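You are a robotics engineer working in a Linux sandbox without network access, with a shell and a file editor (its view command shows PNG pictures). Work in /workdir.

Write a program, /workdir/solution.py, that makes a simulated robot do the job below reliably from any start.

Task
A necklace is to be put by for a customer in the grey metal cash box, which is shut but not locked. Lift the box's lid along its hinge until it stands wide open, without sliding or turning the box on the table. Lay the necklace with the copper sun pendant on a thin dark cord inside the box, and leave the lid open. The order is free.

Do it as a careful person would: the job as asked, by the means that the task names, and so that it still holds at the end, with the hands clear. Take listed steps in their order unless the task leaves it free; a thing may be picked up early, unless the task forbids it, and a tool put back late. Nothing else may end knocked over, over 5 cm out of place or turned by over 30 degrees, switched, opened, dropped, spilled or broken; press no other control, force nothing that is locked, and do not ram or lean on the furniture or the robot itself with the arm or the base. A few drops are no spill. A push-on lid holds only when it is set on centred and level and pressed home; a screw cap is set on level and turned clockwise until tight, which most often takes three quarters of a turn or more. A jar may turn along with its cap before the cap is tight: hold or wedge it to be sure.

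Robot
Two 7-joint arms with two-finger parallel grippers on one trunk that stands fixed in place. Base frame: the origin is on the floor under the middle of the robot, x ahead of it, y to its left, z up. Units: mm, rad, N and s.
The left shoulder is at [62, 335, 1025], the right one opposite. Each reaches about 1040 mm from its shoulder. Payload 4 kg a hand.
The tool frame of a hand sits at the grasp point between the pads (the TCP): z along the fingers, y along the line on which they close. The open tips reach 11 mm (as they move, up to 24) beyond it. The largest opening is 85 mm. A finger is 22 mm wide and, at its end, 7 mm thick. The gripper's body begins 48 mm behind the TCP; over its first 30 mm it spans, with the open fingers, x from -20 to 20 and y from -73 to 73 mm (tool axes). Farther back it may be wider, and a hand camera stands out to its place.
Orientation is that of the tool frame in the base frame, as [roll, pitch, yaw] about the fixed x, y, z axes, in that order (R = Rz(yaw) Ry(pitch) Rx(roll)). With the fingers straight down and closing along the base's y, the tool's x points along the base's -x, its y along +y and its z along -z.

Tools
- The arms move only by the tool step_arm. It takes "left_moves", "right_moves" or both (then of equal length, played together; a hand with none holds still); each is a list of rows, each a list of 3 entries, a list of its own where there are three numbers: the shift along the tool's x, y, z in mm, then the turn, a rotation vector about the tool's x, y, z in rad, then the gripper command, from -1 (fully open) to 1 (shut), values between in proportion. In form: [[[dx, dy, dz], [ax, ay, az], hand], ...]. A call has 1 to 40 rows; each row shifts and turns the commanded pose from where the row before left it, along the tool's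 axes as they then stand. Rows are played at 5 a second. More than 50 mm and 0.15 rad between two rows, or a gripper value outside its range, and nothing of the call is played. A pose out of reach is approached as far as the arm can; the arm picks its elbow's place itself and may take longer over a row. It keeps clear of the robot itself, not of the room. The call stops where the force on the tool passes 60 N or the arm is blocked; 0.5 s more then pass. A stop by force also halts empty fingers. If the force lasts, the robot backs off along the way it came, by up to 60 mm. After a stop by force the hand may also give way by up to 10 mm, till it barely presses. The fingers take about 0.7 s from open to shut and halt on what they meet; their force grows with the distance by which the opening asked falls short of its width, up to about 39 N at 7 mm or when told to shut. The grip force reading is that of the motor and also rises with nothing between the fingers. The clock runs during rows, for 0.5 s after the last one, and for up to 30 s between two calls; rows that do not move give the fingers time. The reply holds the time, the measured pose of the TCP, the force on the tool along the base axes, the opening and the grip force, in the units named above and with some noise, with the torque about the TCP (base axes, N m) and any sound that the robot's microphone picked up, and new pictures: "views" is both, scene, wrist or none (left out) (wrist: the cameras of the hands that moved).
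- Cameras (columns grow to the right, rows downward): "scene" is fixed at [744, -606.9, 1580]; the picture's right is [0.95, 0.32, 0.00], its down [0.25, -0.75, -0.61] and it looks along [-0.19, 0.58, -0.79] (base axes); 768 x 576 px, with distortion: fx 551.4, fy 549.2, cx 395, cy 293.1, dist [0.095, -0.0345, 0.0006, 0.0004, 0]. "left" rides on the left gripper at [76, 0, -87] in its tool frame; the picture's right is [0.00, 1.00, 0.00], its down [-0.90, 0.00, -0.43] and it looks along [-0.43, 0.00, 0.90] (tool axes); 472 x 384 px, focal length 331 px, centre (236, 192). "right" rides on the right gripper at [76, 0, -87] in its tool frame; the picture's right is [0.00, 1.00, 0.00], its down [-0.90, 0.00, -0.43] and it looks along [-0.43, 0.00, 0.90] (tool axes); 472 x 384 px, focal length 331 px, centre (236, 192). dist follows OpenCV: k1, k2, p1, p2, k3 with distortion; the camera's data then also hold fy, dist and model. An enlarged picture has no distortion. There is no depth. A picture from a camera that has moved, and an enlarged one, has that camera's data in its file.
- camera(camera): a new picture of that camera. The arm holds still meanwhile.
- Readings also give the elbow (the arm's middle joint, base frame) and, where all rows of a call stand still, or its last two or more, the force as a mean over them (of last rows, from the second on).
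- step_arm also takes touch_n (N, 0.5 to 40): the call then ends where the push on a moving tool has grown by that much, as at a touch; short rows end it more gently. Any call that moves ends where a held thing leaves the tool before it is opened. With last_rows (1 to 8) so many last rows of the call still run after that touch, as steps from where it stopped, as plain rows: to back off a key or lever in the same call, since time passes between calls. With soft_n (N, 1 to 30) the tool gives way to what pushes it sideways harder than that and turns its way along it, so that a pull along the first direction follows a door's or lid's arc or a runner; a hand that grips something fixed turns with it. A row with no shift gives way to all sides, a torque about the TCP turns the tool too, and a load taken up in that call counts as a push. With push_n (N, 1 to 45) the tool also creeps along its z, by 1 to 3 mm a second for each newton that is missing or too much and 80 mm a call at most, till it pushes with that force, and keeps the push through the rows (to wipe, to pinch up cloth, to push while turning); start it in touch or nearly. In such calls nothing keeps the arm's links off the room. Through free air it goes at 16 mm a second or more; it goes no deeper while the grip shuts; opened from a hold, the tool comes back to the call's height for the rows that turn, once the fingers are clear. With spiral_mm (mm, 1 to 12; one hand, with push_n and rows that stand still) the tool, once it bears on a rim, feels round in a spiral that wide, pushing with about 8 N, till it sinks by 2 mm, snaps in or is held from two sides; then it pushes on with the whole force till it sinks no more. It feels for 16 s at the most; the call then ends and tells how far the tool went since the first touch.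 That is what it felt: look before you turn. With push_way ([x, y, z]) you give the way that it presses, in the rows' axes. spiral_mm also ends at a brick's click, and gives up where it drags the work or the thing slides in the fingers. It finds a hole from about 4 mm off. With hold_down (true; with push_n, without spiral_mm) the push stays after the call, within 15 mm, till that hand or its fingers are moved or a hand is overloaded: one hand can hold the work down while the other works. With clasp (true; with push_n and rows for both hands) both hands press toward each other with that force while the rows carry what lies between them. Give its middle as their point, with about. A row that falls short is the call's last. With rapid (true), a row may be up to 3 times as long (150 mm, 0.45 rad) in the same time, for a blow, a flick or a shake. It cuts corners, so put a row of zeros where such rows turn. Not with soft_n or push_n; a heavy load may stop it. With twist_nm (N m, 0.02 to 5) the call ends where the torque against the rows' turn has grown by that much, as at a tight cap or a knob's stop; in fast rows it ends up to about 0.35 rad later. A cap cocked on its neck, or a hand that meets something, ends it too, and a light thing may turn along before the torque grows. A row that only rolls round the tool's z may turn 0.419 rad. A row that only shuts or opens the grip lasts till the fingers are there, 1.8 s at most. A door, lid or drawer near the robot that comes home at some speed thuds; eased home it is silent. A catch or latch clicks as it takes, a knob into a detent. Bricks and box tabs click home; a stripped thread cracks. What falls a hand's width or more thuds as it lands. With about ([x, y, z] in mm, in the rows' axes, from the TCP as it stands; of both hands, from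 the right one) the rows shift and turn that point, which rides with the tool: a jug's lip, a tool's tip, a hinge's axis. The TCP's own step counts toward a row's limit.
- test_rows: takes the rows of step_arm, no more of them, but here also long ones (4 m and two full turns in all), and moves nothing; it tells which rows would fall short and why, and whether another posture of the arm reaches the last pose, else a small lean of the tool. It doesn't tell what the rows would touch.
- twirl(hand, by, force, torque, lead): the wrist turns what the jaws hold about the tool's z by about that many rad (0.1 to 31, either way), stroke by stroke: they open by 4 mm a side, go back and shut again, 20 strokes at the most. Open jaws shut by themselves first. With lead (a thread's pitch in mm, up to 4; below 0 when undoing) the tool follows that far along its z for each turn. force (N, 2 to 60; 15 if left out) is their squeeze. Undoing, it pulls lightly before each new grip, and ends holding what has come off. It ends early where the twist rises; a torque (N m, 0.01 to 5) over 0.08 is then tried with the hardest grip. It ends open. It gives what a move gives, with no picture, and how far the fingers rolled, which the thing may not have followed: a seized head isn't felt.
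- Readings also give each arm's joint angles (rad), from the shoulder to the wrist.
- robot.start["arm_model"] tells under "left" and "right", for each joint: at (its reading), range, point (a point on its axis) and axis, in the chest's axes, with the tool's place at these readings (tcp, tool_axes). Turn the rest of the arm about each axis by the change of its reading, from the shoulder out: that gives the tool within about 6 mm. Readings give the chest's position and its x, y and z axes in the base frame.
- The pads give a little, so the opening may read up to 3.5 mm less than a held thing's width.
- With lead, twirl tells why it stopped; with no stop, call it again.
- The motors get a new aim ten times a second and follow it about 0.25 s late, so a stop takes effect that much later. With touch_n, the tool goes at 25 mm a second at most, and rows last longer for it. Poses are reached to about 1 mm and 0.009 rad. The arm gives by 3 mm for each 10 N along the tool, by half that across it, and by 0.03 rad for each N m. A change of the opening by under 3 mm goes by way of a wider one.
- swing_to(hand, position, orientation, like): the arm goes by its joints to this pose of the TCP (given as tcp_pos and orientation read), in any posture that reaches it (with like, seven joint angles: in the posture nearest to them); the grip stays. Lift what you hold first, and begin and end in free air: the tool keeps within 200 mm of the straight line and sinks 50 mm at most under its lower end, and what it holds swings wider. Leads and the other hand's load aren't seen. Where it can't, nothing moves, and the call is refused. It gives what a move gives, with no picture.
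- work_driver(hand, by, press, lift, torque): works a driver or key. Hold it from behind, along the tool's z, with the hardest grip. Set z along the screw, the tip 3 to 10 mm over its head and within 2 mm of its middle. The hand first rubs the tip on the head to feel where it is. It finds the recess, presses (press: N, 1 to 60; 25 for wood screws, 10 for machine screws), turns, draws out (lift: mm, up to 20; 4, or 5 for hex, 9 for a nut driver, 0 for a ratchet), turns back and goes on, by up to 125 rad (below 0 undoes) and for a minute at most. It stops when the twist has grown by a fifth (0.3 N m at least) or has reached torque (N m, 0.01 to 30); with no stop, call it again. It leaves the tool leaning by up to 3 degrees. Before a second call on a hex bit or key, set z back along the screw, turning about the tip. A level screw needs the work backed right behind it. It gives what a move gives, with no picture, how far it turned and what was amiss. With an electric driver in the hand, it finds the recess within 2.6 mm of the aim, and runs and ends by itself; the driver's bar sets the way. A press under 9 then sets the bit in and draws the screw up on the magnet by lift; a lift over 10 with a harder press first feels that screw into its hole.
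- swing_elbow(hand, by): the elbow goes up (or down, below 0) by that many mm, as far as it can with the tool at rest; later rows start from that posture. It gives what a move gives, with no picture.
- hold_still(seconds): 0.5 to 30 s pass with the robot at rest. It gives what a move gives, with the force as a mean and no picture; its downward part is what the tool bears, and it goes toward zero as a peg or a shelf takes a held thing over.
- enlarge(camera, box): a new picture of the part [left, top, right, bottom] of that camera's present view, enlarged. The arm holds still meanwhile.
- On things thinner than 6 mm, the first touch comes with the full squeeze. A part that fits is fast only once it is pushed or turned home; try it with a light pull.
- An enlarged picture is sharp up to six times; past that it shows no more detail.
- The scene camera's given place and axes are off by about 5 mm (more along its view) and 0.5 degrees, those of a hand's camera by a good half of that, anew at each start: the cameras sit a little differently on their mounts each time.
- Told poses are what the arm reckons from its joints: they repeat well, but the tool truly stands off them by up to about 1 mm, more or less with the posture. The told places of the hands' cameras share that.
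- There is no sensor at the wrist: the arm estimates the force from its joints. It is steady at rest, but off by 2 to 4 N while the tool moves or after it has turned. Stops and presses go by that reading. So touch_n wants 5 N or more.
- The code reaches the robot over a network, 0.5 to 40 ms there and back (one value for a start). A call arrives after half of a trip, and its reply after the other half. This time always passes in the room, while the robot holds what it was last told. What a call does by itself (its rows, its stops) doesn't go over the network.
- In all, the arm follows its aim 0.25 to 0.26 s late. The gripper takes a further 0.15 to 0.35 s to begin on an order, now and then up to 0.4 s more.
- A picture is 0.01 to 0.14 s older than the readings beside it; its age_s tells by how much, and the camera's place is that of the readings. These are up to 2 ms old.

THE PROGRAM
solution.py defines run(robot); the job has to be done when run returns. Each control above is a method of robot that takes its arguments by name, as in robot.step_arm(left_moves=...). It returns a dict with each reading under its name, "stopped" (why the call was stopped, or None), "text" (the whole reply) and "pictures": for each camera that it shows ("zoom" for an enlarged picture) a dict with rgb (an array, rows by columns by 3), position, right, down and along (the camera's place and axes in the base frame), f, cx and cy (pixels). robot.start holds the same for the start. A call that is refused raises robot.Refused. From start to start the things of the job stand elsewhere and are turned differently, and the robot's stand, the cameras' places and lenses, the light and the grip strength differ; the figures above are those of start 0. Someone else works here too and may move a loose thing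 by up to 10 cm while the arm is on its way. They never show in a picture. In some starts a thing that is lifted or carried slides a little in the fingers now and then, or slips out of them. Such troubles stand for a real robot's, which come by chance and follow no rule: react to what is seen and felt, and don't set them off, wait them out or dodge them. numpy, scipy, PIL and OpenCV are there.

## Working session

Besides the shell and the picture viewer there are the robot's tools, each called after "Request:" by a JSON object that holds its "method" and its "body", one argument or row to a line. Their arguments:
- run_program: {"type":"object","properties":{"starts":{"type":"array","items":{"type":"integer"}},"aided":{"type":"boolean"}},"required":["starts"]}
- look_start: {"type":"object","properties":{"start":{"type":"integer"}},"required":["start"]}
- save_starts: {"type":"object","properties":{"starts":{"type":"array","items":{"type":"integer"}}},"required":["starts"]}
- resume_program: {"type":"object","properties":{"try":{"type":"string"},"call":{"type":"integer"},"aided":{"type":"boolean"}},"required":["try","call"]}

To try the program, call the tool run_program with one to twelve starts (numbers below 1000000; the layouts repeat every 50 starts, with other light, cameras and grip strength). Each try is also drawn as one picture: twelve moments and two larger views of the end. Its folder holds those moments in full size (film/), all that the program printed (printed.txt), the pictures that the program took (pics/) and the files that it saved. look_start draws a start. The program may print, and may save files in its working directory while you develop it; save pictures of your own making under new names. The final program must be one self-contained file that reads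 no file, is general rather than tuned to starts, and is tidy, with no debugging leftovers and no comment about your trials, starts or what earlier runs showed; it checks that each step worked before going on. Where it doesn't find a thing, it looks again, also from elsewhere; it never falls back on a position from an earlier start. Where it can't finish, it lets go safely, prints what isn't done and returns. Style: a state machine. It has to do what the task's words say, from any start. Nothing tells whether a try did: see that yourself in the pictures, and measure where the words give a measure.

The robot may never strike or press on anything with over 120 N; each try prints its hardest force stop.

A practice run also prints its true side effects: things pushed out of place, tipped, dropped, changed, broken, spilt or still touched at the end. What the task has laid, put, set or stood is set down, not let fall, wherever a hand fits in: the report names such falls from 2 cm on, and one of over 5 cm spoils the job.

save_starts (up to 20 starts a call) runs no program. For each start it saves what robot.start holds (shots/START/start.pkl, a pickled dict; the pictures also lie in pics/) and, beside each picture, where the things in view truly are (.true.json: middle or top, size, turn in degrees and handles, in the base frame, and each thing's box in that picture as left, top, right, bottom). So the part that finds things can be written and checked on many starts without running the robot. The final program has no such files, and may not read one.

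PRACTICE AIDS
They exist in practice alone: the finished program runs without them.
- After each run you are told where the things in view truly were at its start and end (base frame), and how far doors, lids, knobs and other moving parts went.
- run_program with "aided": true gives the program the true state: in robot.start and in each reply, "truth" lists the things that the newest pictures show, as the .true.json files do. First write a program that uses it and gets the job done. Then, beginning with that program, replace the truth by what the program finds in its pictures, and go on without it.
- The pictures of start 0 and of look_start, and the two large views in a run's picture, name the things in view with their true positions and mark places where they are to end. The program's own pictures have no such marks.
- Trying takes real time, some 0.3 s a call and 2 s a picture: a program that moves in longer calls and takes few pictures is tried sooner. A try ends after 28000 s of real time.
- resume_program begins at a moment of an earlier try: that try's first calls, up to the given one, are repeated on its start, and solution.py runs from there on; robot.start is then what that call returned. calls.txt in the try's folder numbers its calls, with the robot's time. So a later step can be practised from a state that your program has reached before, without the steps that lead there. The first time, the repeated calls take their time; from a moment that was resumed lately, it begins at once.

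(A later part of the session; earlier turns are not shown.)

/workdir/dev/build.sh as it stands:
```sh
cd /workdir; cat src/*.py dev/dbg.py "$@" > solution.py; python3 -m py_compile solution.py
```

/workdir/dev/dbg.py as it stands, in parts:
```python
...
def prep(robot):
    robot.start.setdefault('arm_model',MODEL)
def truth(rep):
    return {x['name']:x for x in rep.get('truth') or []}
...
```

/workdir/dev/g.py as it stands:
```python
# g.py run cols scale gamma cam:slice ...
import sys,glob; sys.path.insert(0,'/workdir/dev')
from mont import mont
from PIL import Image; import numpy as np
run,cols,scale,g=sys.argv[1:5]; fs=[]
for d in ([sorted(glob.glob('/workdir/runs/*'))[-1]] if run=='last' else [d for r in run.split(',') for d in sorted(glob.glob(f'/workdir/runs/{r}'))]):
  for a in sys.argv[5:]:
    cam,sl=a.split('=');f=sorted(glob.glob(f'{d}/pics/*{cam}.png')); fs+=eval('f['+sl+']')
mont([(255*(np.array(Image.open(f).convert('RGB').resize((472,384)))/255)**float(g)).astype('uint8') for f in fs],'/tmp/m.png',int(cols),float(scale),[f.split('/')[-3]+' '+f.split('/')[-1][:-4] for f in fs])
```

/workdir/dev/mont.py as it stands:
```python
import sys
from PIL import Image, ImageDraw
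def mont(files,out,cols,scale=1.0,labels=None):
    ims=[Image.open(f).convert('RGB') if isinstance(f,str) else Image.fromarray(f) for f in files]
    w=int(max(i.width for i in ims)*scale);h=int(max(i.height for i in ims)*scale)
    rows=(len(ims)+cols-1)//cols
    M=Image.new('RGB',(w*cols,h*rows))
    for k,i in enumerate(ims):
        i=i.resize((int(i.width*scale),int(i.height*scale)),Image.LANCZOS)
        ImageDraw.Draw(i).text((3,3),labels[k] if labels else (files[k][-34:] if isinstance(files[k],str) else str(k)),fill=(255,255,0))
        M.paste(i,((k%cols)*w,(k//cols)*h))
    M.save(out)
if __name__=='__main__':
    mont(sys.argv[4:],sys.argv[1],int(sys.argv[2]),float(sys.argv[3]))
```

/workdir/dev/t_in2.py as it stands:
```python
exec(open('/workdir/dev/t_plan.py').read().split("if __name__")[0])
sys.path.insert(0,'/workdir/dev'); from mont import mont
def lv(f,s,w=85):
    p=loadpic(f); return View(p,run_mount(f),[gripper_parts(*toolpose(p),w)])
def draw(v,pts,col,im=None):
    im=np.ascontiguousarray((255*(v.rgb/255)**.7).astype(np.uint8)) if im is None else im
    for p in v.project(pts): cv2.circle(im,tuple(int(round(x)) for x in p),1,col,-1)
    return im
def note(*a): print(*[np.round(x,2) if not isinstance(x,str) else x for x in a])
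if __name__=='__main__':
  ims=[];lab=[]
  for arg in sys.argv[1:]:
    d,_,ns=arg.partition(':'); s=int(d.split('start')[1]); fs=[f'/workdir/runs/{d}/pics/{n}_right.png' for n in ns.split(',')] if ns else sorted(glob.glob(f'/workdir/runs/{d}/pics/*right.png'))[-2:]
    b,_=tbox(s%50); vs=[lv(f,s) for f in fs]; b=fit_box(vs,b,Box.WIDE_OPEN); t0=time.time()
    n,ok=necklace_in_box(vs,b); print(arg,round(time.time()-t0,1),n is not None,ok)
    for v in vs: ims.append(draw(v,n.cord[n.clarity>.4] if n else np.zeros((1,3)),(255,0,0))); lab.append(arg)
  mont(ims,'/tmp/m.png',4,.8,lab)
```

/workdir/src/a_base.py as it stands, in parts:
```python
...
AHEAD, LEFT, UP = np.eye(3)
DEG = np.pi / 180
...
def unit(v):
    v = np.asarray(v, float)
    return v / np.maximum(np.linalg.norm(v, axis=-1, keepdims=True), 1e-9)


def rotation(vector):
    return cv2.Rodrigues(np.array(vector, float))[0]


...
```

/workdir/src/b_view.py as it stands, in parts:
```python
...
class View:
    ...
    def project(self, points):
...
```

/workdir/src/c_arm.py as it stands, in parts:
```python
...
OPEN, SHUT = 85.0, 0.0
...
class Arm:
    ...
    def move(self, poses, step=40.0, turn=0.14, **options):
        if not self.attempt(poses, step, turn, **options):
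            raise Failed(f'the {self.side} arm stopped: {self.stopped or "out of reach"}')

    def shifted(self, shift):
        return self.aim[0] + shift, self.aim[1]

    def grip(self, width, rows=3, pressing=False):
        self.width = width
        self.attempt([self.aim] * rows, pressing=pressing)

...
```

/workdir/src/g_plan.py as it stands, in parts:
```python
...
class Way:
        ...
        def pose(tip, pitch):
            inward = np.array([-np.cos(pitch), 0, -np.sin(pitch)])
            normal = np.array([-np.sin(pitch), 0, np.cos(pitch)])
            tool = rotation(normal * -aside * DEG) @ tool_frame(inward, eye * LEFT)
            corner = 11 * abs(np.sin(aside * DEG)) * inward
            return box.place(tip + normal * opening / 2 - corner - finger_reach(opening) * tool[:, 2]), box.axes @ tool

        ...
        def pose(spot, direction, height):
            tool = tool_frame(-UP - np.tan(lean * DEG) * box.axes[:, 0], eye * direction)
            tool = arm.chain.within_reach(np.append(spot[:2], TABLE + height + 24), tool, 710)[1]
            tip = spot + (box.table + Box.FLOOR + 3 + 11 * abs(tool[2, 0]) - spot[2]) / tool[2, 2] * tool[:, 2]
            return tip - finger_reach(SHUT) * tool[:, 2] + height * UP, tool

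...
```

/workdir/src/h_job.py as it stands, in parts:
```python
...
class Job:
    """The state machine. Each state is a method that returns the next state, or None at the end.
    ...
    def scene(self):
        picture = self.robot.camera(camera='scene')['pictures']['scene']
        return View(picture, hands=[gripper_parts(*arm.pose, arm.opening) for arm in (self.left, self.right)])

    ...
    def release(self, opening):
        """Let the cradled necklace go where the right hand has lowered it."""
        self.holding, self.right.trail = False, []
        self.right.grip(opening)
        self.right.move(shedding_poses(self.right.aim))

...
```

View /tmp/m.png

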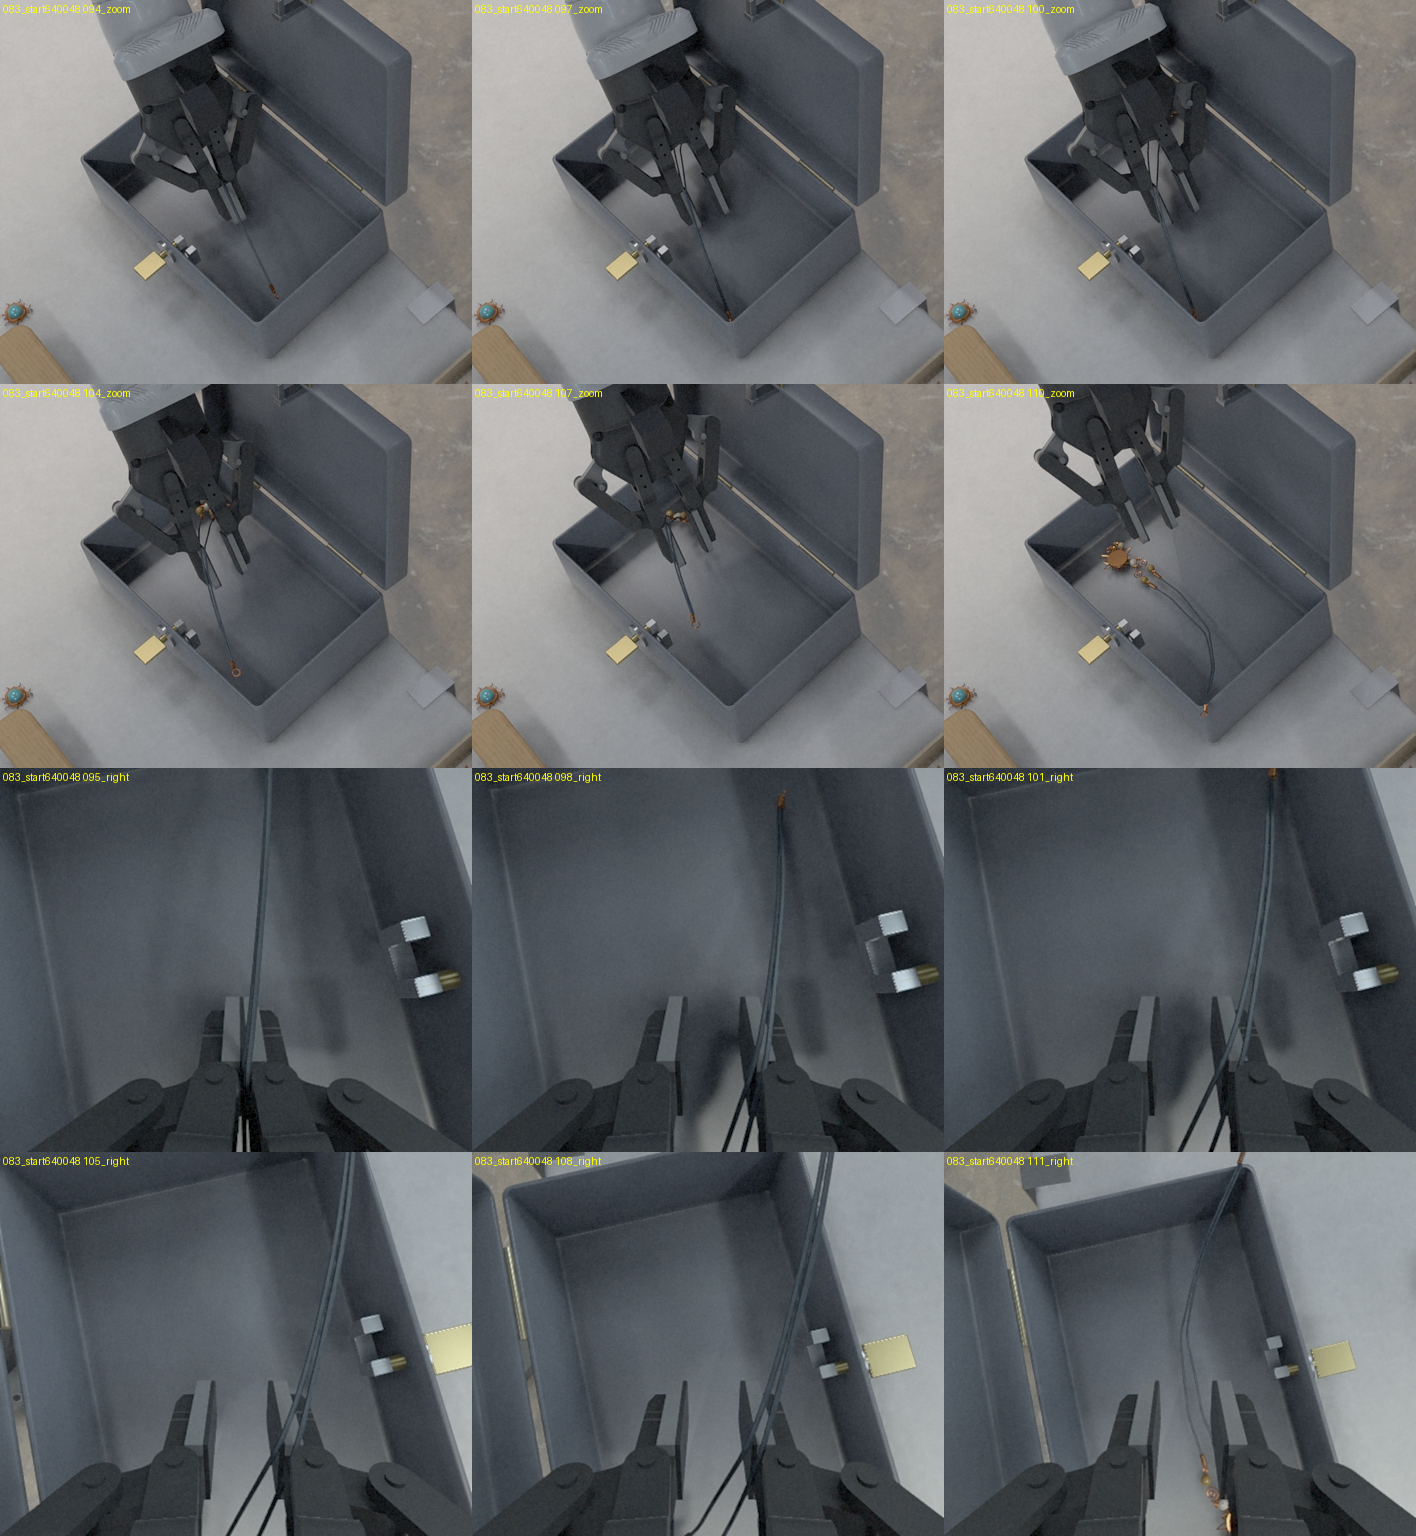

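```bash
cd /workdir; cat src/c_arm.py | sed -n 1,400p; grep -n "def cord_in_hand" -A32 src/f_necklace.py; grep -n "CRADLE" src/*.py | head -3
```

```text
# ---------------------------------------------------------------- arms

HAND_LENGTH = 310.0        # from the wrist's centre to the TCP
OPEN, SHUT = 85.0, 0.0


class Failed(Exception):
    """A step did not work out."""


class Chain:
    """The kinematics of one arm, for many postures at once."""

    def __init__(self, start, side):
        model = start['arm_model'][side]
        origin, chest = np.array(start['chest position']), np.array(start['chest axes'])
        self.rest, self.limits = np.array(model['at']), np.array(model['range']).T
        self.points, self.axes = model['point'] @ chest + origin, unit(model['axis'] @ chest)
        self.tcp, self.tool = model['tcp'] @ chest + origin, (model['tool_axes'] @ chest).T
        self.shoulder = self.points[1]

    def forward(self, postures):
        """TCP, tool axes, and a point and the axis of each joint."""
        turn, shift, points, axes = np.eye(3)[None], np.zeros((len(postures), 3)), [], []
        for point, axis, angles in zip(self.points, self.axes, (postures - self.rest).T):
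            points.append(turn @ point + shift)
            turn = turn @ Rotation.from_rotvec(np.outer(angles, axis)).as_matrix()
            axes.append(turn @ axis)
            shift = points[-1] - turn @ point
        return turn @ self.tcp + shift, turn @ self.tool, np.stack(points, 1), np.stack(axes, 1)

    def solve(self, postures, positions, tools, rounds):
        """Postures for the poses, drawn away from the joints' limits, and the room that they leave."""
        low, high = self.limits
        for _ in range(rounds):
            tcp, tool, points, axes = self.forward(postures)
            error = np.hstack([(positions - tcp) / 300, rotation_vector(tools @ tool.swapaxes(1, 2))])
            jacobian = np.dstack([np.cross(axes, tcp[:, None] - points) / 300, axes]).swapaxes(1, 2)
            inverse = np.linalg.solve(jacobian @ jacobian.swapaxes(1, 2) + 1e-3 * np.eye(6), jacobian)
            share = (2 * postures - low - high) / (high - low)
            wish = -0.3 * share * [0, 0, 1, 0, 0.2, 0, 0] - 0.15 * share ** 7
            rest = error - np.einsum('nij,nj->ni', jacobian, wish)
            step = wish + np.einsum('nij,ni->nj', inverse, rest)
            postures = np.clip(postures + step / np.maximum(1, 2 * np.abs(step).max(1, keepdims=True)), low, high)
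        room = np.minimum(postures - low - [0, 0, 0, 0.15, 0, 0, 0], high - postures).min(1)
        return postures, room - 10 * np.maximum(np.linalg.norm(error, axis=1) - 0.015, 0)

    def rate(self, paths, posture=None):
        """For each path of poses: the least room (rad) to a joint's limit, and the posture to begin in."""
        seeds = [posture] if posture is not None else [
            (self.rest[0], 0.7, 0, 1.4, 0, bend, roll) for bend in (1.0, -0.7) for roll in (-2, 0, 2)]
        postures, room, first = np.tile(seeds, (len(paths), 1)), np.inf, None
        for poses in zip(*paths):
            positions, tools = (np.repeat(part, len(seeds), 0) for part in zip(*poses))
            postures, here = self.solve(postures, positions, tools, 25 if first is None else 6)
            room = np.minimum(room, here)
            first = postures if first is None else first
        ease = (np.minimum(room, 0.3) - 0.02 * np.abs(first[:, [2, 4]]).sum(1)).reshape(len(paths), -1)
        best = ease.argmax(1) + len(seeds) * np.arange(len(paths))
        return room[best], first[best]

    def within_reach(self, position, tool, longest=690.0):
        """The pose, leant about the TCP as little as lets the wrist be neither too near nor too far."""
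        line = position - self.shoulder
        span = np.linalg.norm(line)
        wrist = np.linalg.norm(line - HAND_LENGTH * tool[:, 2])
        now, wanted = (np.arccos(np.clip((span ** 2 + HAND_LENGTH ** 2 - d ** 2) / (2 * span * HAND_LENGTH), -1, 1))
                       for d in (wrist, np.clip(wrist, 390, longest)))
        return position, rotation(unit(np.cross(line, tool[:, 2])) * (wanted - now)) @ tool


def distance(first, last):
    """How far two poses are apart; a hundredth of a radian counts as a millimetre."""
    return max(np.linalg.norm(last[0] - first[0]), 100 * np.linalg.norm(rotation_vector(first[1].T @ last[1])))


def between(first, last, step, turn):
    """Poses that lead from the first to the last in steps no longer than given."""
    shift, swing = last[0] - first[0], rotation_vector(first[1].T @ last[1])
    count = max(1, int(np.ceil(max(np.linalg.norm(shift) / step, np.linalg.norm(swing) / turn))))
    return [(first[0] + shift * k / count, first[1] @ rotation(swing * k / count)) for k in range(1, count + 1)]


class Arm:
    """One arm: its latest readings, its moves and its camera."""

    def __init__(self, robot, side):
        self.robot, self.side, self.chain = robot, side, Chain(robot.start, side)
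        self.read(robot.start)
        self.aim, self.width = self.pose, OPEN
        self.trail = []        # poses and openings since the hand was last free of the work
        self.shots, self.mount = [], np.zeros(6)
        picture = self.look().picture
        self.eye = (picture['position'] - self.pose[0]) @ self.pose[1]
        self.gaze = picture['along'] @ self.pose[1]

    def read(self, reply):
        self.stopped = reply['stopped']
        reading = {key[len(self.side) + 1:]: value for key, value in reply.items() if key.startswith(self.side)}
        self.pose = np.array(reading['tcp_pos']), Rotation.from_euler('xyz', reading['orientation']).as_matrix()
        self.posture, self.force = np.array(reading['joint angles']), np.array(reading['force'])
        self.opening = reading['opening']

    def rows(self, poses, step=40.0, turn=0.14):
        """Pairs of a row for step_arm and the pose that it leads to."""
        rows, (position, tool) = [], self.aim
        for goal in poses:
            for pose in between((position, tool), goal, step, turn):
                shift, swing = (pose[0] - position) @ tool, rotation_vector(tool.T @ pose[1])
                rows.append(([shift.tolist(), swing.tolist(), 1 - 2 * self.width / OPEN], pose))
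                position, tool = pose
        return rows

    def can_follow(self, poses):
        """Whether the robot itself finds the poses in reach from where it stands."""
        rows = [row for row, _ in self.rows(poses, 400, 1.0)]
        try:
            return 'every row is in reach' in self.robot.test_rows(**{self.side + '_moves': rows})['text']
        except self.robot.Refused:
            return False

    def attempt(self, poses, step=40.0, turn=0.14, pressing=False, **options):
        """Go through the poses; tells whether the last was reached without a stop.

        A hand that ends up pressing on something stands a little off its aim, and keeps that aim.
        """
        rows = self.rows(poses, step, turn)
        for first in range(0, len(rows), 40):
            moves, aims = zip(*rows[first:first + 40])
            self.read(self.robot.step_arm(**{self.side + '_moves': list(moves)}, **options))
            passed = [self.aim, *aims]
            offs = [distance(self.pose, aim) for aim in passed]
            self.trail += [(aim, self.width) for aim in passed[:np.argmin(offs) + 1]]
            self.aim = self.pose if self.stopped or offs[-1] > (12 if pressing else 1.8) else aims[-1]
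            if self.stopped or offs[-1] > 12:
                return False
        return True

    def move(self, poses, step=40.0, turn=0.14, **options):
        if not self.attempt(poses, step, turn, **options):
            raise Failed(f'the {self.side} arm stopped: {self.stopped or "out of reach"}')

    def shifted(self, shift):
        return self.aim[0] + shift, self.aim[1]

    def grip(self, width, rows=3, pressing=False):
        self.width = width
        self.attempt([self.aim] * rows, pressing=pressing)

    def retrace(self):
        """Undo an unfinished step: go back along the trail, with the opening that the fingers had there."""
        for width, steps in itertools.groupby(self.trail[::-1], key=lambda step: step[1]):
            self.grip(width)
            self.attempt([pose for pose, _ in steps], step=15)
        self.trail = []

    def raised(self, pose, height):
        """The pose lifted to the height, within reach."""
        return self.chain.within_reach(pose[0] + UP * max(0, height - pose[0][2]), pose[1])

    def swing(self, pose, posture):
        """Go through free air to the pose, ending in the posture."""
        way = between(self.aim, pose, 80, 0.3)
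        reached = self.posture[None]
        for position, tool in way:
            reached = self.chain.solve(reached, position[None], tool[None], 6)[0]
        if np.abs(reached - posture).max() < 0.6 and self.can_follow([pose]) and self.attempt([pose]):
            if np.abs(self.posture - posture).max() < 1.0:
                return
        try:
            self.read(self.robot.swing_to(hand=self.side, position=pose[0].tolist(), like=posture.tolist(),
                                          orientation=Rotation.from_matrix(pose[1]).as_euler('xyz').tolist()))
        except self.robot.Refused as refusal:
            if not self.can_follow([pose]):
                raise Failed(f'the {self.side} arm cannot get there: {refusal}') from refusal
        self.aim = self.pose
        if self.stopped:
            raise Failed(f'the {self.side} arm stopped: {self.stopped}')
        self.move([pose])

    def travel(self, pose, height, posture=None):
        """With an empty hand, rise to the height, go over the pose and come down to it."""
        over = self.raised(pose, height)
        if posture is None:
            room, postures = self.chain.rate([[over, pose]])
            if room[0] < 0:
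                raise Failed(f'the {self.side} arm cannot reach {pose[0].round()}')
        else:
            postures = self.chain.solve(posture[None], over[0][None], over[1][None], 12)[0]
        far = np.linalg.norm(pose[0] - self.aim[0]) > 150 or np.abs(postures[0] - self.posture).max() > 1.0
        height = height if far else min(height, pose[0][2])
        try:
            if self.aim[0][2] < height - 20:
                self.move([self.raised(self.aim, height)])
            if far:
                self.swing(over, postures[0])
            self.move([pose])
        finally:
            self.trail = []

    def viewing_pose(self, target, offset):
        """The pose with the camera at that offset from the target, looking at it from beyond the hand."""
        outward = unit((target - self.chain.shoulder) * [1, 1, 0])
        tool = tool_frame(-offset, outward + 5 * UP) @ tool_frame(self.gaze, AHEAD).T
        return self.chain.within_reach(target + offset - tool @ self.eye, tool)

    def look(self, others=()):
        """A new view from the hand's camera; the first ones with open fingers also fix its mount."""
        picture = self.robot.camera(camera=self.side)['pictures'][self.side]
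        if self.opening > 80 and len(self.shots) < 4:
            self.shots.append((View(picture), finger_lines(*self.pose, self.opening)))
            self.mount = fit_mount(self.shots)
        return View(picture, self.mount, [gripper_parts(*arm.pose, arm.opening) for arm in (self, *others)])

    def enlarged(self, view, point, reach):
        """The part of the present view within reach of the point, enlarged."""
        half = view.size * np.clip(reach * view.focal[1] / max(view.depth(point), 1) / view.size[1], 0.09, 0.45)
        middle = np.clip(view.project(point), half, view.size - half)
        box = np.concatenate([middle - half, middle + half]).round().astype(int).tolist()
        close = View(self.robot.enlarge(camera=self.side, box=box)['pictures']['zoom'], self.mount, view.hands)
        close.white = view.white
        return close
151:def cord_in_hand(view, pose):
152-    """Whether a hand's own camera sees a dark cord run out from behind its shut pads."""
153-    column, row = view.project(pose[0] + pose[1] @ (CRADLE + 11 * AHEAD))
154-    slope, bend, rise = np.meshgrid(np.arange(-0.4, 0.4, 0.01), np.arange(-6, 7) * 1e-4, np.arange(130, row - 2, 4))
155-    pixels = np.stack([column + (slope + bend * (rise - 200)) * rise, row - rise], -1)
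156-    shade = cv2.GaussianBlur(view.log.mean(2), (0, 0), 2.0)
157-    left, middle, right = (sample(shade, pixels + [aside, 0]) for aside in (-13, 0, 13))
158-    return np.clip((np.minimum(left, right) - middle) / 0.4, 0, 1).mean(-1).max() > 0.65
159-
160-
161-def crowding(view, point, along):
162-    """From -1 to 1: how much more of the table is covered to the left of the cord than to its right."""
163-    plan = Plan(view, point, 70)
164-    covered = plan.free - plan.bare
165-    runs, sides = np.mgrid[-40:20, 18:40][..., None]
166-    left, right = (plan.at(covered, point + runs * along + side * sides * np.cross(UP, along)).mean()
167-                   for side in (1, -1))
168-    return np.clip((left - right) / 0.3, -1, 1)
169-
170-
171-def hanging_sun(views, hold, tail):
172-    """Where all the views show the pendant, hanging from the hold on the side away from the tail; or None."""
173-    offsets = np.mgrid[-180:10:2.5, -80:81:2.5, -180:40:2.5].reshape(3, -1).T
174-    lengths = np.linalg.norm(offsets, axis=1)
175-    offsets = offsets[(lengths > 55) & (lengths < 180) & (np.abs(offsets[:, 1]) < 20 - offsets[:, 0])]
176-    places = hold + offsets @ tool_frame(UP, tail).T
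177-    spots = np.array([sample(copper_spots(view.tint, view.free, view.depth(places.mean(0)) / view.focal[0]),
178-                             view.project(places)) for view in views])
179-    scores = (spots.mean(0) + spots.min(0)) / 2
180-    return places[scores.argmax()] if scores.max() > 0.14 else None
src/f_necklace.py:9:CRADLE = np.array([0.0, 0.0, -15.0])        # where a cord rests behind the shut pads, in the tool's axes
src/f_necklace.py:153:    column, row = view.project(pose[0] + pose[1] @ (CRADLE + 11 * AHEAD))
src/g_plan.py:131:        pose = point + gap * sloping - tool @ CRADLE + (4 + 11 * slant) * tool[:, 2], tool
```

```bash
cd /workdir; cat src/a_base.py src/b_view.py
```

```text
"""Open the cash box and lay the copper sun necklace in it.

The right hand finds the box by its edges and raises the lid along the hinge's arc, by the handle or by the lip.
The left hand finds the necklace by its pendant and cord, pinches the cord up and passes it to the right hand,
which lowers it into the box and looks whether all of it lies there. The class Job holds the states.

Units are mm, rad and N, in the robot's base frame unless said otherwise.
"""
import itertools
from collections import Counter
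from dataclasses import dataclass
from functools import cached_property

import cv2
import numpy as np
from scipy.optimize import least_squares
from scipy.spatial.transform import Rotation

AHEAD, LEFT, UP = np.eye(3)
DEG = np.pi / 180


# ---------------------------------------------------------------- geometry

def unit(v):
    v = np.asarray(v, float)
    return v / np.maximum(np.linalg.norm(v, axis=-1, keepdims=True), 1e-9)


def rotation(vector):
    return cv2.Rodrigues(np.array(vector, float))[0]


def rotation_vector(matrix):
    return Rotation.from_matrix(matrix).as_rotvec()


def heading(angle):
    return np.array([np.cos(angle), np.sin(angle), 0.0])


def tool_frame(z, x):
    """Tool axes with the fingers along z and the camera on the side of x."""
    z = unit(z)
    x = unit(x - z * np.dot(x, z))
    return np.column_stack([x, np.cross(z, x), z])


def finger_reach(opening):
    """How far the fingertips stand beyond the TCP; they swing on 57 mm links."""
    return np.sqrt(57.15 ** 2 - (opening / 2 - 6) ** 2) - 33.0


# ---------------------------------------------------------------- pictures

def sample(image, pixels):
    """The image's values at the pixels; zero outside of it."""
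    flat = np.asarray(pixels, np.float32).reshape(-1, 2)
    rows = np.pad(flat, ((0, 512 - len(flat) % 512), (0, 0))).reshape(-1, 512, 2)
    values = cv2.remap(image, rows, None, cv2.INTER_LINEAR).reshape((-1,) + image.shape[2:])
    return values[:len(flat)].reshape(np.shape(pixels)[:-1] + image.shape[2:])


class View:
    """A picture with its camera, corrected by the error of the camera's mount."""

    def __init__(self, picture, mount=None, hands=()):
        self.picture = picture
        self.rgb = np.asarray(picture['rgb'], np.float32)
        self.size = np.array(self.rgb.shape[1::-1])
        self.focal = np.array([picture['f'], picture.get('fy', picture['f'])])
        self.centre = np.array([picture['cx'], picture['cy']]) - 0.5
        self.hands = hands
        self.log = np.log(self.rgb + 12)
        self.remount(np.zeros(6) if mount is None else mount)

    def remount(self, mount):
        axes = np.array([self.picture[k] for k in ('right', 'down', 'along')], float)
        self.position = np.asarray(self.picture['position'], float) + mount[:3] @ axes
        self.axes = rotation(mount[3:]).T @ axes

    def depth(self, points):
        return (points - self.position) @ self.axes[2]

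    def project(self, points):
        local = (np.asarray(points, float) - self.position) @ self.axes.T
        flat = local[..., :2] / np.maximum(local[..., 2:], 1.0)
        if 'dist' in self.picture:
            k1, k2, p1, p2, k3 = self.picture['dist']
            x, y = flat[..., 0], flat[..., 1]
            r = np.minimum(x * x + y * y, 1.5)
            gain = 1 + r * (k1 + r * (k2 + r * k3))
            flat = np.stack([x * gain + 2 * p1 * x * y + p2 * (r + 2 * x * x),
                             y * gain + p1 * (r + 2 * y * y) + 2 * p2 * x * y], -1)
        return self.centre + self.focal * flat

    def at_height(self, points, height):
        """The points moved along their lines of sight to that height."""
        rays = points - self.position
        return self.position + rays * (height - self.position[2]) / rays[..., 2:]

    @cached_property
    def free(self):
        """1 where no gripper hides the room."""
        mask = np.ones(self.rgb.shape[:2], np.uint8)
        for part in itertools.chain(*self.hands):
            seen = part[self.depth(part) > 15]
            if len(seen) > 2:
                cv2.fillConvexPoly(mask, cv2.convexHull(self.project(seen).round().astype(np.int32)), 0)
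        return cv2.erode(mask, np.ones((5, 5), np.uint8), borderValue=0).astype(np.float32)

    @cached_property
    def white(self):
        """The logarithmic colour of the table, which is the brightest thing in view."""
        colours = self.log[self.free > 0]
        return np.median(colours[colours.sum(1) >= np.percentile(colours.sum(1), 80)], 0)

    @cached_property
    def tint(self):
        return self.log - self.white

    @cached_property
    def yellow(self):
        red, green, blue = np.moveaxis(self.log, 2, 0)
        return green - blue - 0.5 * np.abs(red - green - 0.1)

    def outline(self, lines, spacing):
        """Points on the visible outline of lines (from, to, radius, outward), and the outward way there."""
        points, outward = [], []
        for start, end, radius, side in lines:
            count = max(2, int(np.linalg.norm(end - start) / spacing + 0.01))
            along = start + np.outer((np.arange(count) + 0.5) / count, end - start)
            normal = unit(np.cross(end - start, start - self.position))
            normal = normal if normal @ side >= 0 else -normal
            points.append(along + radius * normal)
            outward.append(np.tile(np.concatenate([normal, unit(end - start)]), (count, 1)))
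        return np.vstack(points), np.vstack(outward)

    def edge_pixels(self, points, ways):
        """Pixels of outline points, and the outline's outward normal in the picture."""
        pixels = self.project(points)
        normals = unit(self.project(points + ways[:, 3:]) - pixels)[:, ::-1] * [1, -1]
        sign = np.sum((self.project(points + ways[:, :3]) - pixels) * normals, 1)
        return pixels, normals * np.where(sign < 0, -1, 1)[:, None]

    def find_edges(self, pixels, normals, reach, brighter_outside=False):
        """The strongest step within reach along each normal: its pixel and its strength."""
        steps = np.arange(-reach - 1, reach + 1.01, 0.5)
        tangents = normals[:, ::-1] * [1, -1]
        grid = (pixels[:, None, None] + steps[None, :, None, None] * normals[:, None, None]
                + np.array([-1.5, 0, 1.5])[None, None, :, None] * tangents[:, None, None])
        profile = sample(self.rgb, grid).mean((2, 3))
        rise = profile[:, 4:] - profile[:, :-4]
        rise = np.maximum(rise, 0) if brighter_outside else np.abs(rise)
        best = np.clip(rise.argmax(1), 1, rise.shape[1] - 2)
        low, top, high = (rise[np.arange(len(rise)), best + k] for k in (-1, 0, 1))
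        fine = np.clip((high - low) / np.maximum(2 * (2 * top - low - high), 1e-3), -1, 1)
        strength = np.where(top >= np.maximum(low, high), top / (profile.mean(1) + 15), 0)
        return pixels + (steps[best + 2] + 0.5 * fine)[:, None] * normals, strength


def finger_lines(position, axes, opening):
    """The edges of the two pads that a hand's own camera sees against the room."""
    tip, lines = finger_reach(opening), []
    for side in (-1, 1):
        inner, outer = side * opening / 2, side * (opening / 2 + 7)
        lines += [((6.5, inner, tip), (-6.5, inner, tip), 0, (0, -side, 1)),
                  ((-10, inner, tip - 5), (-10, inner, tip - 28), 0, (-1, -side, 0)),
                  ((7.8, inner + side, tip - 3), (7.8, outer - side, tip - 3), 3, (1, 0, 1))]
    return [(position + axes @ a, position + axes @ b, radius, axes @ out) for a, b, radius, out in lines]


def gripper_parts(position, axes, opening):
    """Corner points of convex pieces that enclose a gripper."""
    tip, half, parts = finger_reach(opening), opening / 2, []
    for side in (-1, 1):
        pad = [(half - 0.5, tip + 0.5), (half + 8, tip + 0.5), (half + 8, tip - 40), (half - 0.5, tip - 40)]
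        back = [(half, tip - 8), (half + 8, tip - 8), (half + 15, tip - 16), (half + 20, tip - 40), (half, tip - 40)]
        links = [(half, tip - 36), (half + 22, tip - 34), (half / 2 + 54, -45), (half / 2 + 54, -60), (half / 2, -60)]
        for shape, width in ((pad, 11.5), (back, 9), (links, 20)):
            parts.append([(x, side * y, z) for x in (-width, width) for y, z in shape])
    return [position + np.array(part) @ axes.T for part in parts]


def fit_mount(shots):
    """The error of a hand camera's mount, from where the pads show in (view, pad edges) pairs."""
    first, lines = shots[0]
    shade = cv2.GaussianBlur(np.mean([view.log.mean(2) for view, _ in shots], 0), (0, 0), 1.5)
    slope = np.dstack(np.gradient(shade)[::-1])
    first.remount(np.zeros(6))
    points, ways = first.outline(lines, 1.0)
    normals = first.edge_pixels(points, ways)[1]
    shifts = np.array(list(itertools.product(np.arange(-8, 8.1, 0.8), repeat=3)))
    rise = (sample(slope, first.project(points - (shifts @ first.axes)[:, None])) * normals).sum(2)
    mount = np.append(shifts[np.tanh(rise / 0.1).sum(1).argmax()], np.zeros(3))
    for reach in (3, 2):
        found = []
        for view, lines in shots:
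            view.remount(mount)
            pixels, normals = view.edge_pixels(*view.outline(lines, 1.0))
            edges, strength = view.find_edges(pixels, normals, reach, brighter_outside=True)
            found.append((edges, normals, np.clip(strength / 0.4, 0, 1)))

        def misfit(guess):
            terms = [guess / [2.5, 2.5, 3.5, 0.002, 0.002, 0.004]]
            for (view, lines), (edges, normals, weight) in zip(shots, found):
                view.remount(guess)
                off = ((view.project(view.outline(lines, 1.0)[0]) - edges) * normals).sum(1)
                terms.append(weight * np.arcsinh(off / 0.3) * 0.6 / np.sqrt(len(shots)))
            return np.concatenate(terms)

        mount = least_squares(misfit, mount, x_scale=[1, 1, 1, 0.01, 0.01, 0.01]).x
    return mount
```

```bash
cd /workdir; cat > dev/x14.py <<'E'
def run(robot):
    prep(robot); job=Job(robot); arm=job.right; arm.width=SHUT
    home=arm.aim; v=job.scene()
    def show(tag):
        half=v.size/6/2; m=np.clip(v.project(home[0]),half,v.size-half)
        robot.enlarge(camera='scene',box=np.concatenate([m-half,m+half]).round().astype(int).tolist())
        t=truth(robot.camera(camera='right')).get('copper sun necklace',{})
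        print(tag,t.get('centre'),t.get('foot_top_z'),t.get('yaw'))
    print(home[1].round(2).tolist())
    arm.grip(20.); show('open')
    for tw in (-18,18,32,0,-32):
        arm.move([(home[0]+4*UP,home[1]@rotation(UP*tw*DEG))]); show(f'tw{tw}')
E
sh dev/build.sh dev/x14.py
```

```text
(no output)
```

Request:
{"method": "resume_program", "body": {
  "try": "081_start640048",
  "call": 72,
  "aided": true
}}

```text
start 640048: the program ran to its end; ended at 138 s after 21 calls; force stops 0; side effects: none; picture: runs/084_start640048/film.png
truly, at the start (base frame, mm): lid of the cash box middle [675.0, -254.0, 828.0], turned to -0.0 degrees (shut 0.0, open 100.0); copper sun necklace middle [741.0, 334.0, 753.0], turned -90.0 degrees; cash box middle [679.0, -254.0, 777.0], turned 94.0 degrees; cash box key middle [745.0, -242.0, 785.0], turned to 90.0 degrees (shut 0.0, open 90.0); turquoise shell pendant middle [630.0, 132.0, 757.0], turned -90.0 degrees; malachite sun pendant middle [635.0, 78.0, 758.0], turned -90.0 degrees; dolphin charm middle [636.0, 153.0, 756.0], turned -90.0 degrees; green stone pendant middle [631.0, 185.0, 759.0], turned -90.0 degrees; lapis sun pendant middle [635.0, 23.0, 758.0], turned -90.0 degrees; shell charm middle [652.0, 148.0, 756.0], turned -90.0 degrees; linen liner middle [652.0, 48.0, 754.0], turned -90.0 degrees; linen liner middle [652.0, 150.0, 753.0], turned -90.0 degrees; seahorse charm middle [659.0, 158.0, 758.0], turned -90.0 degrees; copper sun charm middle [666.0, 136.0, 758.0], turned -90.0 degrees; fish bead middle [676.0, 112.0, 757.0], turned -90.0 degrees; garnet sun pendant middle [675.0, 50.0, 758.0], turned -90.0 degrees
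truly, at the end (base frame, mm): lid of the cash box middle [560.0, -262.0, 878.0], turned to 100.0 degrees (shut 0.0, open 100.0); copper sun necklace middle [662.0, -266.0, 757.0], turned -18.0 degrees; open cash box top [671.0, -255.0, 753.0], turned 94.0 degrees; cash box middle [675.0, -255.0, 777.0], turned 94.0 degrees; cash box key middle [742.0, -243.0, 785.0], turned to 90.0 degrees (shut 0.0, open 90.0); turquoise wrapped pendant middle [872.0, -322.0, 754.0], turned -90.0 degrees; jewellery brush middle [890.0, -240.0, 767.0], turned -90.0 degrees; garnet wrapped pendant middle [876.0, -441.0, 754.0], turned -90.0 degrees; rose quartz wrapped pendant middle [870.0, -470.0, 754.0], turned -90.0 degrees; lapis sun pendant middle [635.0, 23.0, 758.0], turned -90.0 degrees; wire heart earring middle [684.0, 368.0, 753.0], turned -90.0 degrees; wide plain copper ring middle [727.0, 251.0, 765.0], turned -90.0 degrees; polish tin lid middle [978.0, -235.0, 771.0], turned -90.0 degrees; metal polish tin middle [978.0, -235.0, 761.0], turned -90.0 degrees; jasper copper ring middle [740.0, 276.0, 757.0], turned -90.0 degrees; oval hoop earring middle [741.0, 359.0, 752.0], turned -90.0 degrees
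truly, parts that move: lid of the cash box turns from 0 (shut) to 100 (open) degrees: -0 at the start, -0 to 100 on the way, 100 at the end; cash box key turns from 0 (shut) to 90 (open) degrees: 90 at the start, 90 to 90 on the way, 90 at the end
[[0.14, 0.99, 0.09], [0.84, -0.17, 0.52], [0.53, 0.0, -0.85]]
open [658.0, -277.0, 777.0] [752.0, 802.0] -22.0
tw-18 [655.0, -272.0, 779.0] [750.0, 808.0] -18.0
tw18 [665.0, -278.0, 778.0] [750.0, 805.0] -25.0
tw32 [662.0, -266.0, 757.0] [752.0, 762.0] -18.0
tw0 [662.0, -266.0, 757.0] [752.0, 762.0] -18.0
tw-32 [662.0, -266.0, 757.0] [752.0, 762.0] -18.0
```

```bash
cd /workdir; python3 dev/g.py last 3 1.0 0.6 zoom=: right=-6:
```

```text
(no output)
```

View /tmp/m.png

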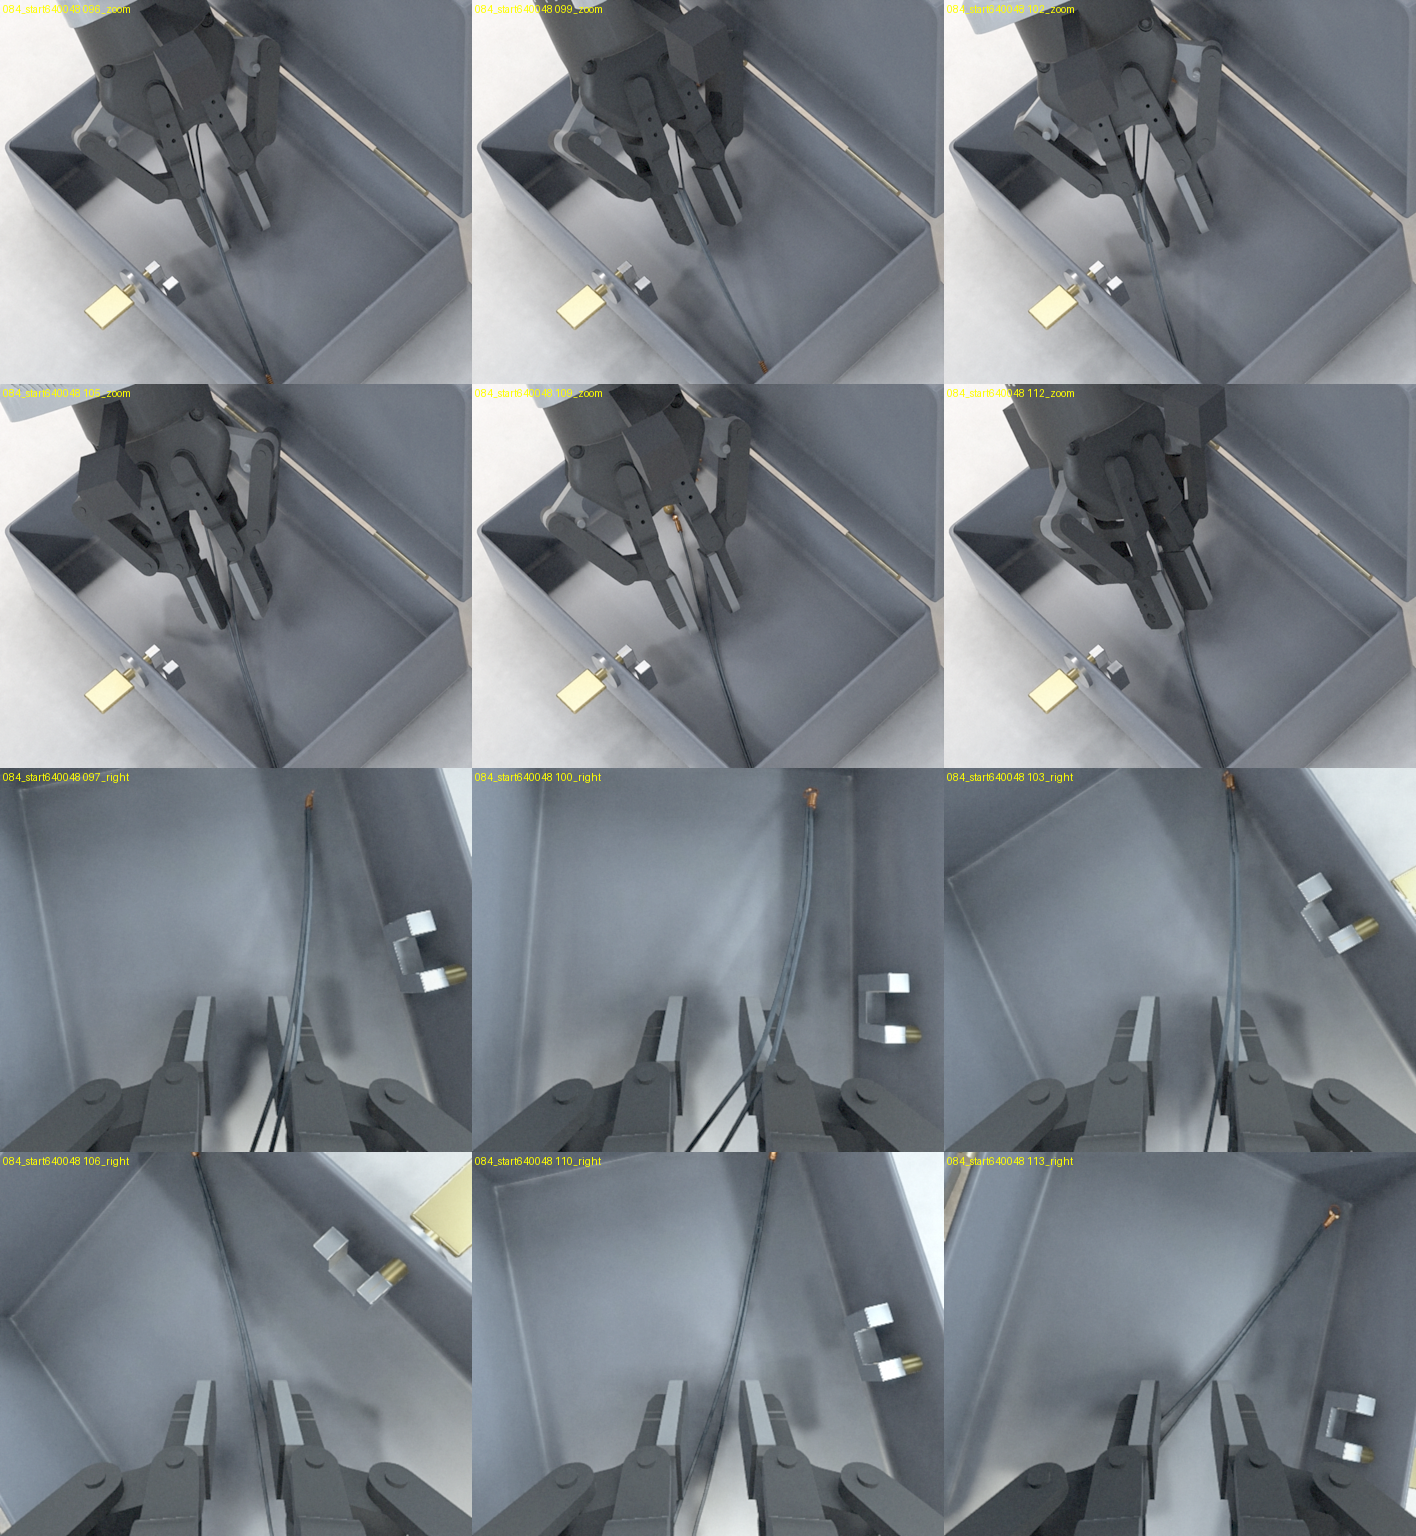

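```bash
cd /workdir; tail -22 runs/081_start230035/calls.txt | tr '\n' ';'; cat dev/t_fall2.py; cat dev/t_fall.py
```

```text
67 121.4 s test_rows;68 125.8 s step_arm;69 129.1 s swing_to;70 129.9 s step_arm;71 130.8 s step_arm;72 134.0 s step_arm;73 139.3 s step_arm;74 140.8 s step_arm;75 145.6 s step_arm;76 148.9 s step_arm;77 149.7 s step_arm;78 151.3 s step_arm;79 151.3 s camera;80 151.6 s test_rows;81 153.3 s step_arm;82 154.3 s step_arm;83 154.3 s camera;84 155.3 s step_arm;85 162.9 s swing_to;86 163.7 s step_arm;87 164.6 s step_arm;88 164.6 s camera;exec(open('/workdir/dev/t_in2.py').read().split("\nif __name__")[0])
from multiprocessing import Pool
def one(a):
    d,pose,sun,_=a; s=int(d.split('start')[1])
    R=FA(pickle.load(open('/workdir/shots/0/start.pkl','rb')),'right'); R.aim=pose; R.posture=R.chain.rate([[pose]])[1][0]
    fs=sorted(glob.glob(d+'/pics/*right.png')); 
    for f in fs[3:6]:
        b,_,sh=see_box(lv(f,s),None)
        if sh>.7: break
    w=reachable(R,laying_ways(R,b,Box.WIDE_OPEN,sun),R.posture)[0]; p,t=w.poses[-1]
    off=hanging_axes(t)@sun; S=b.local(p+t@CRADLE+off); tl=b.axes.T@t
    return f"{d.split('/')[-1]} rank {w.rank:.1f} tcp {p.round()} sun {(S+[-76,0,52]).round()} lean {np.arcsin(t[2,0])/DEG:.0f} roll {np.arcsin(t[2,1])/DEG:.0f} skew {np.arcsin(tl[0,0])/DEG:.0f}"
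if __name__=='__main__':
    print('\n'.join(Pool(4).map(one,pickle.load(open('/tmp/hang.pkl','rb')))))
exec(open('/workdir/dev/t_in2.py').read().split("\nif __name__")[0])
from multiprocessing import Pool
def one(d):
    s=int(d.split('start')[1]); z=sorted(glob.glob(d+'/pics/*zoom.png'))[-3:]
    r=[f for f in sorted(glob.glob(d+'/pics/*right.png')) if f<z[0]][-1]
    pose=toolpose(loadpic(r)); views=[]
    for f in z:
        lf=[g for g in sorted(glob.glob(d+'/pics/*left.png')) if g<f][-1]; v=lv(lf,s)
        c=View(loadpic(f),run_mount(lf),v.hands); c.white=v.white; views.append(c)
    hold,tail=pose[0]+pose[1]@CRADLE,unit(pose[1][:,0]*[1,1,0]); sun=hanging_sun(views,hold,tail)
    return d,pose,(sun-hold)@hanging_axes(pose[1]),(sun-hold)@tool_frame(UP,tail)
if __name__=='__main__':
    ds=[d for p in sys.argv[1:] for d in sorted(glob.glob('/workdir/runs/'+p))]
    R=Pool(4).map(one,ds); pickle.dump(R,open('/tmp/hang.pkl','wb'))
    for d,pose,a,b in R: print(d.split('/')[-1],np.round(a),np.round(b),round(np.linalg.norm(a)))
```

```bash
cd /workdir; cat > dev/x11.py <<'E'
def run(robot):
    prep(robot); job=Job(robot); arm=job.right; arm.width=SHUT
    along=unit(arm.pose[1][:,0]*[1,1,0]); home=arm.aim; v=job.scene()
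    print(home[0],home[1].round(2).tolist())
    def show(tag):
        half=v.size/5/2; m=np.clip(v.project(home[0]-50*along),half,v.size-half)
        robot.enlarge(camera='scene',box=np.concatenate([m-half,m+half]).round().astype(int).tolist())
        t=truth(robot.camera(camera='right')).get('copper sun necklace',{})
        print(tag,t.get('centre'),t.get('foot_top_z'),t.get('yaw'))
    show('held')
    arm.move([arm.shifted(14*along)],step=4); show('back')
    arm.move([home],step=4); show('forth')
    job.release(20.); show('free')
E
sh dev/build.sh dev/x11.py
```

```text
(no output)
```

Request:
{"method": "resume_program", "body": {
  "try": "081_start230035",
  "call": 73,
  "aided": true
}}

```text
start 230035: the program ran to its end; ended at 149 s after 15 calls; force stops 0; side effects: copper sun necklace was let fall 3 cm into its place; picture: runs/085_start230035/film.png
truly, at the start (base frame, mm): lid of the cash box middle [742.0, -417.0, 828.0], turned to -0.0 degrees (shut 0.0, open 100.0); copper sun necklace middle [791.0, 284.0, 753.0], turned -90.0 degrees; cash box middle [740.0, -419.0, 777.0], turned -47.0 degrees; turquoise shell pendant middle [680.0, 82.0, 757.0], turned -90.0 degrees; malachite sun pendant middle [685.0, 28.0, 758.0], turned -90.0 degrees; lapis sun pendant middle [685.0, -27.0, 758.0], turned -90.0 degrees; cash box key middle [695.0, -470.0, 785.0], turned to 90.0 degrees (shut 0.0, open 90.0); dolphin charm middle [686.0, 103.0, 756.0], turned -90.0 degrees; green stone pendant middle [681.0, 135.0, 759.0], turned -90.0 degrees; linen liner middle [702.0, -2.0, 754.0], turned -90.0 degrees
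truly, at the end (base frame, mm): lid of the cash box middle [825.0, -340.0, 878.0], turned to 100.0 degrees (shut 0.0, open 100.0); copper sun necklace middle [729.0, -411.0, 757.0], turned -105.0 degrees; open cash box top [743.0, -416.0, 753.0], turned -48.0 degrees; cash box middle [740.0, -419.0, 777.0], turned -48.0 degrees; cash box key middle [695.0, -469.0, 785.0], turned to 90.0 degrees (shut 0.0, open 90.0); turquoise wrapped pendant middle [922.0, -373.0, 754.0], turned -90.0 degrees; garnet wrapped pendant middle [926.0, -491.0, 754.0], turned -90.0 degrees; rose quartz wrapped pendant middle [920.0, -520.0, 754.0], turned -90.0 degrees; jewellery brush middle [940.0, -290.0, 767.0], turned -90.0 degrees; water jug middle [1010.0, -435.0, 822.0], turned 110.0 degrees; malachite wrapped pendant middle [920.0, -636.0, 754.0], turned -90.0 degrees; beaded ring earring middle [684.0, 328.0, 752.0], turned -90.0 degrees; beaded ring earring middle [683.0, 355.0, 752.0], turned -90.0 degrees; box lid middle [995.0, -585.0, 797.0], turned -90.0 degrees; wire heart earring middle [734.0, 318.0, 753.0], turned -90.0 degrees; wire heart earring middle [733.0, 353.0, 752.0], turned -90.0 degrees
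truly, parts that move: lid of the cash box turns from 0 (shut) to 100 (open) degrees: -0 at the start, -0 to 100 on the way, 100 at the end; cash box key turns from 0 (shut) to 90 (open) degrees: 90 at the start, 90 to 90 on the way, 90 at the end
[ 739.6 -412.2  781.3] [[0.82, -0.45, 0.37], [-0.41, -0.89, -0.18], [0.41, -0.0, -0.91]]
held [722.0, -414.0, 777.0] [752.0, 802.0] -105.0
back [734.0, -412.0, 777.0] [752.0, 802.0] -108.0
forth [721.0, -414.0, 777.0] [752.0, 802.0] -105.0
free [729.0, -411.0, 757.0] [752.0, 762.0] -105.0
```

```bash
cd /workdir; python3 dev/g.py last 4 0.8 0.6 zoom=: right=-4:
```

```text
(no output)
```

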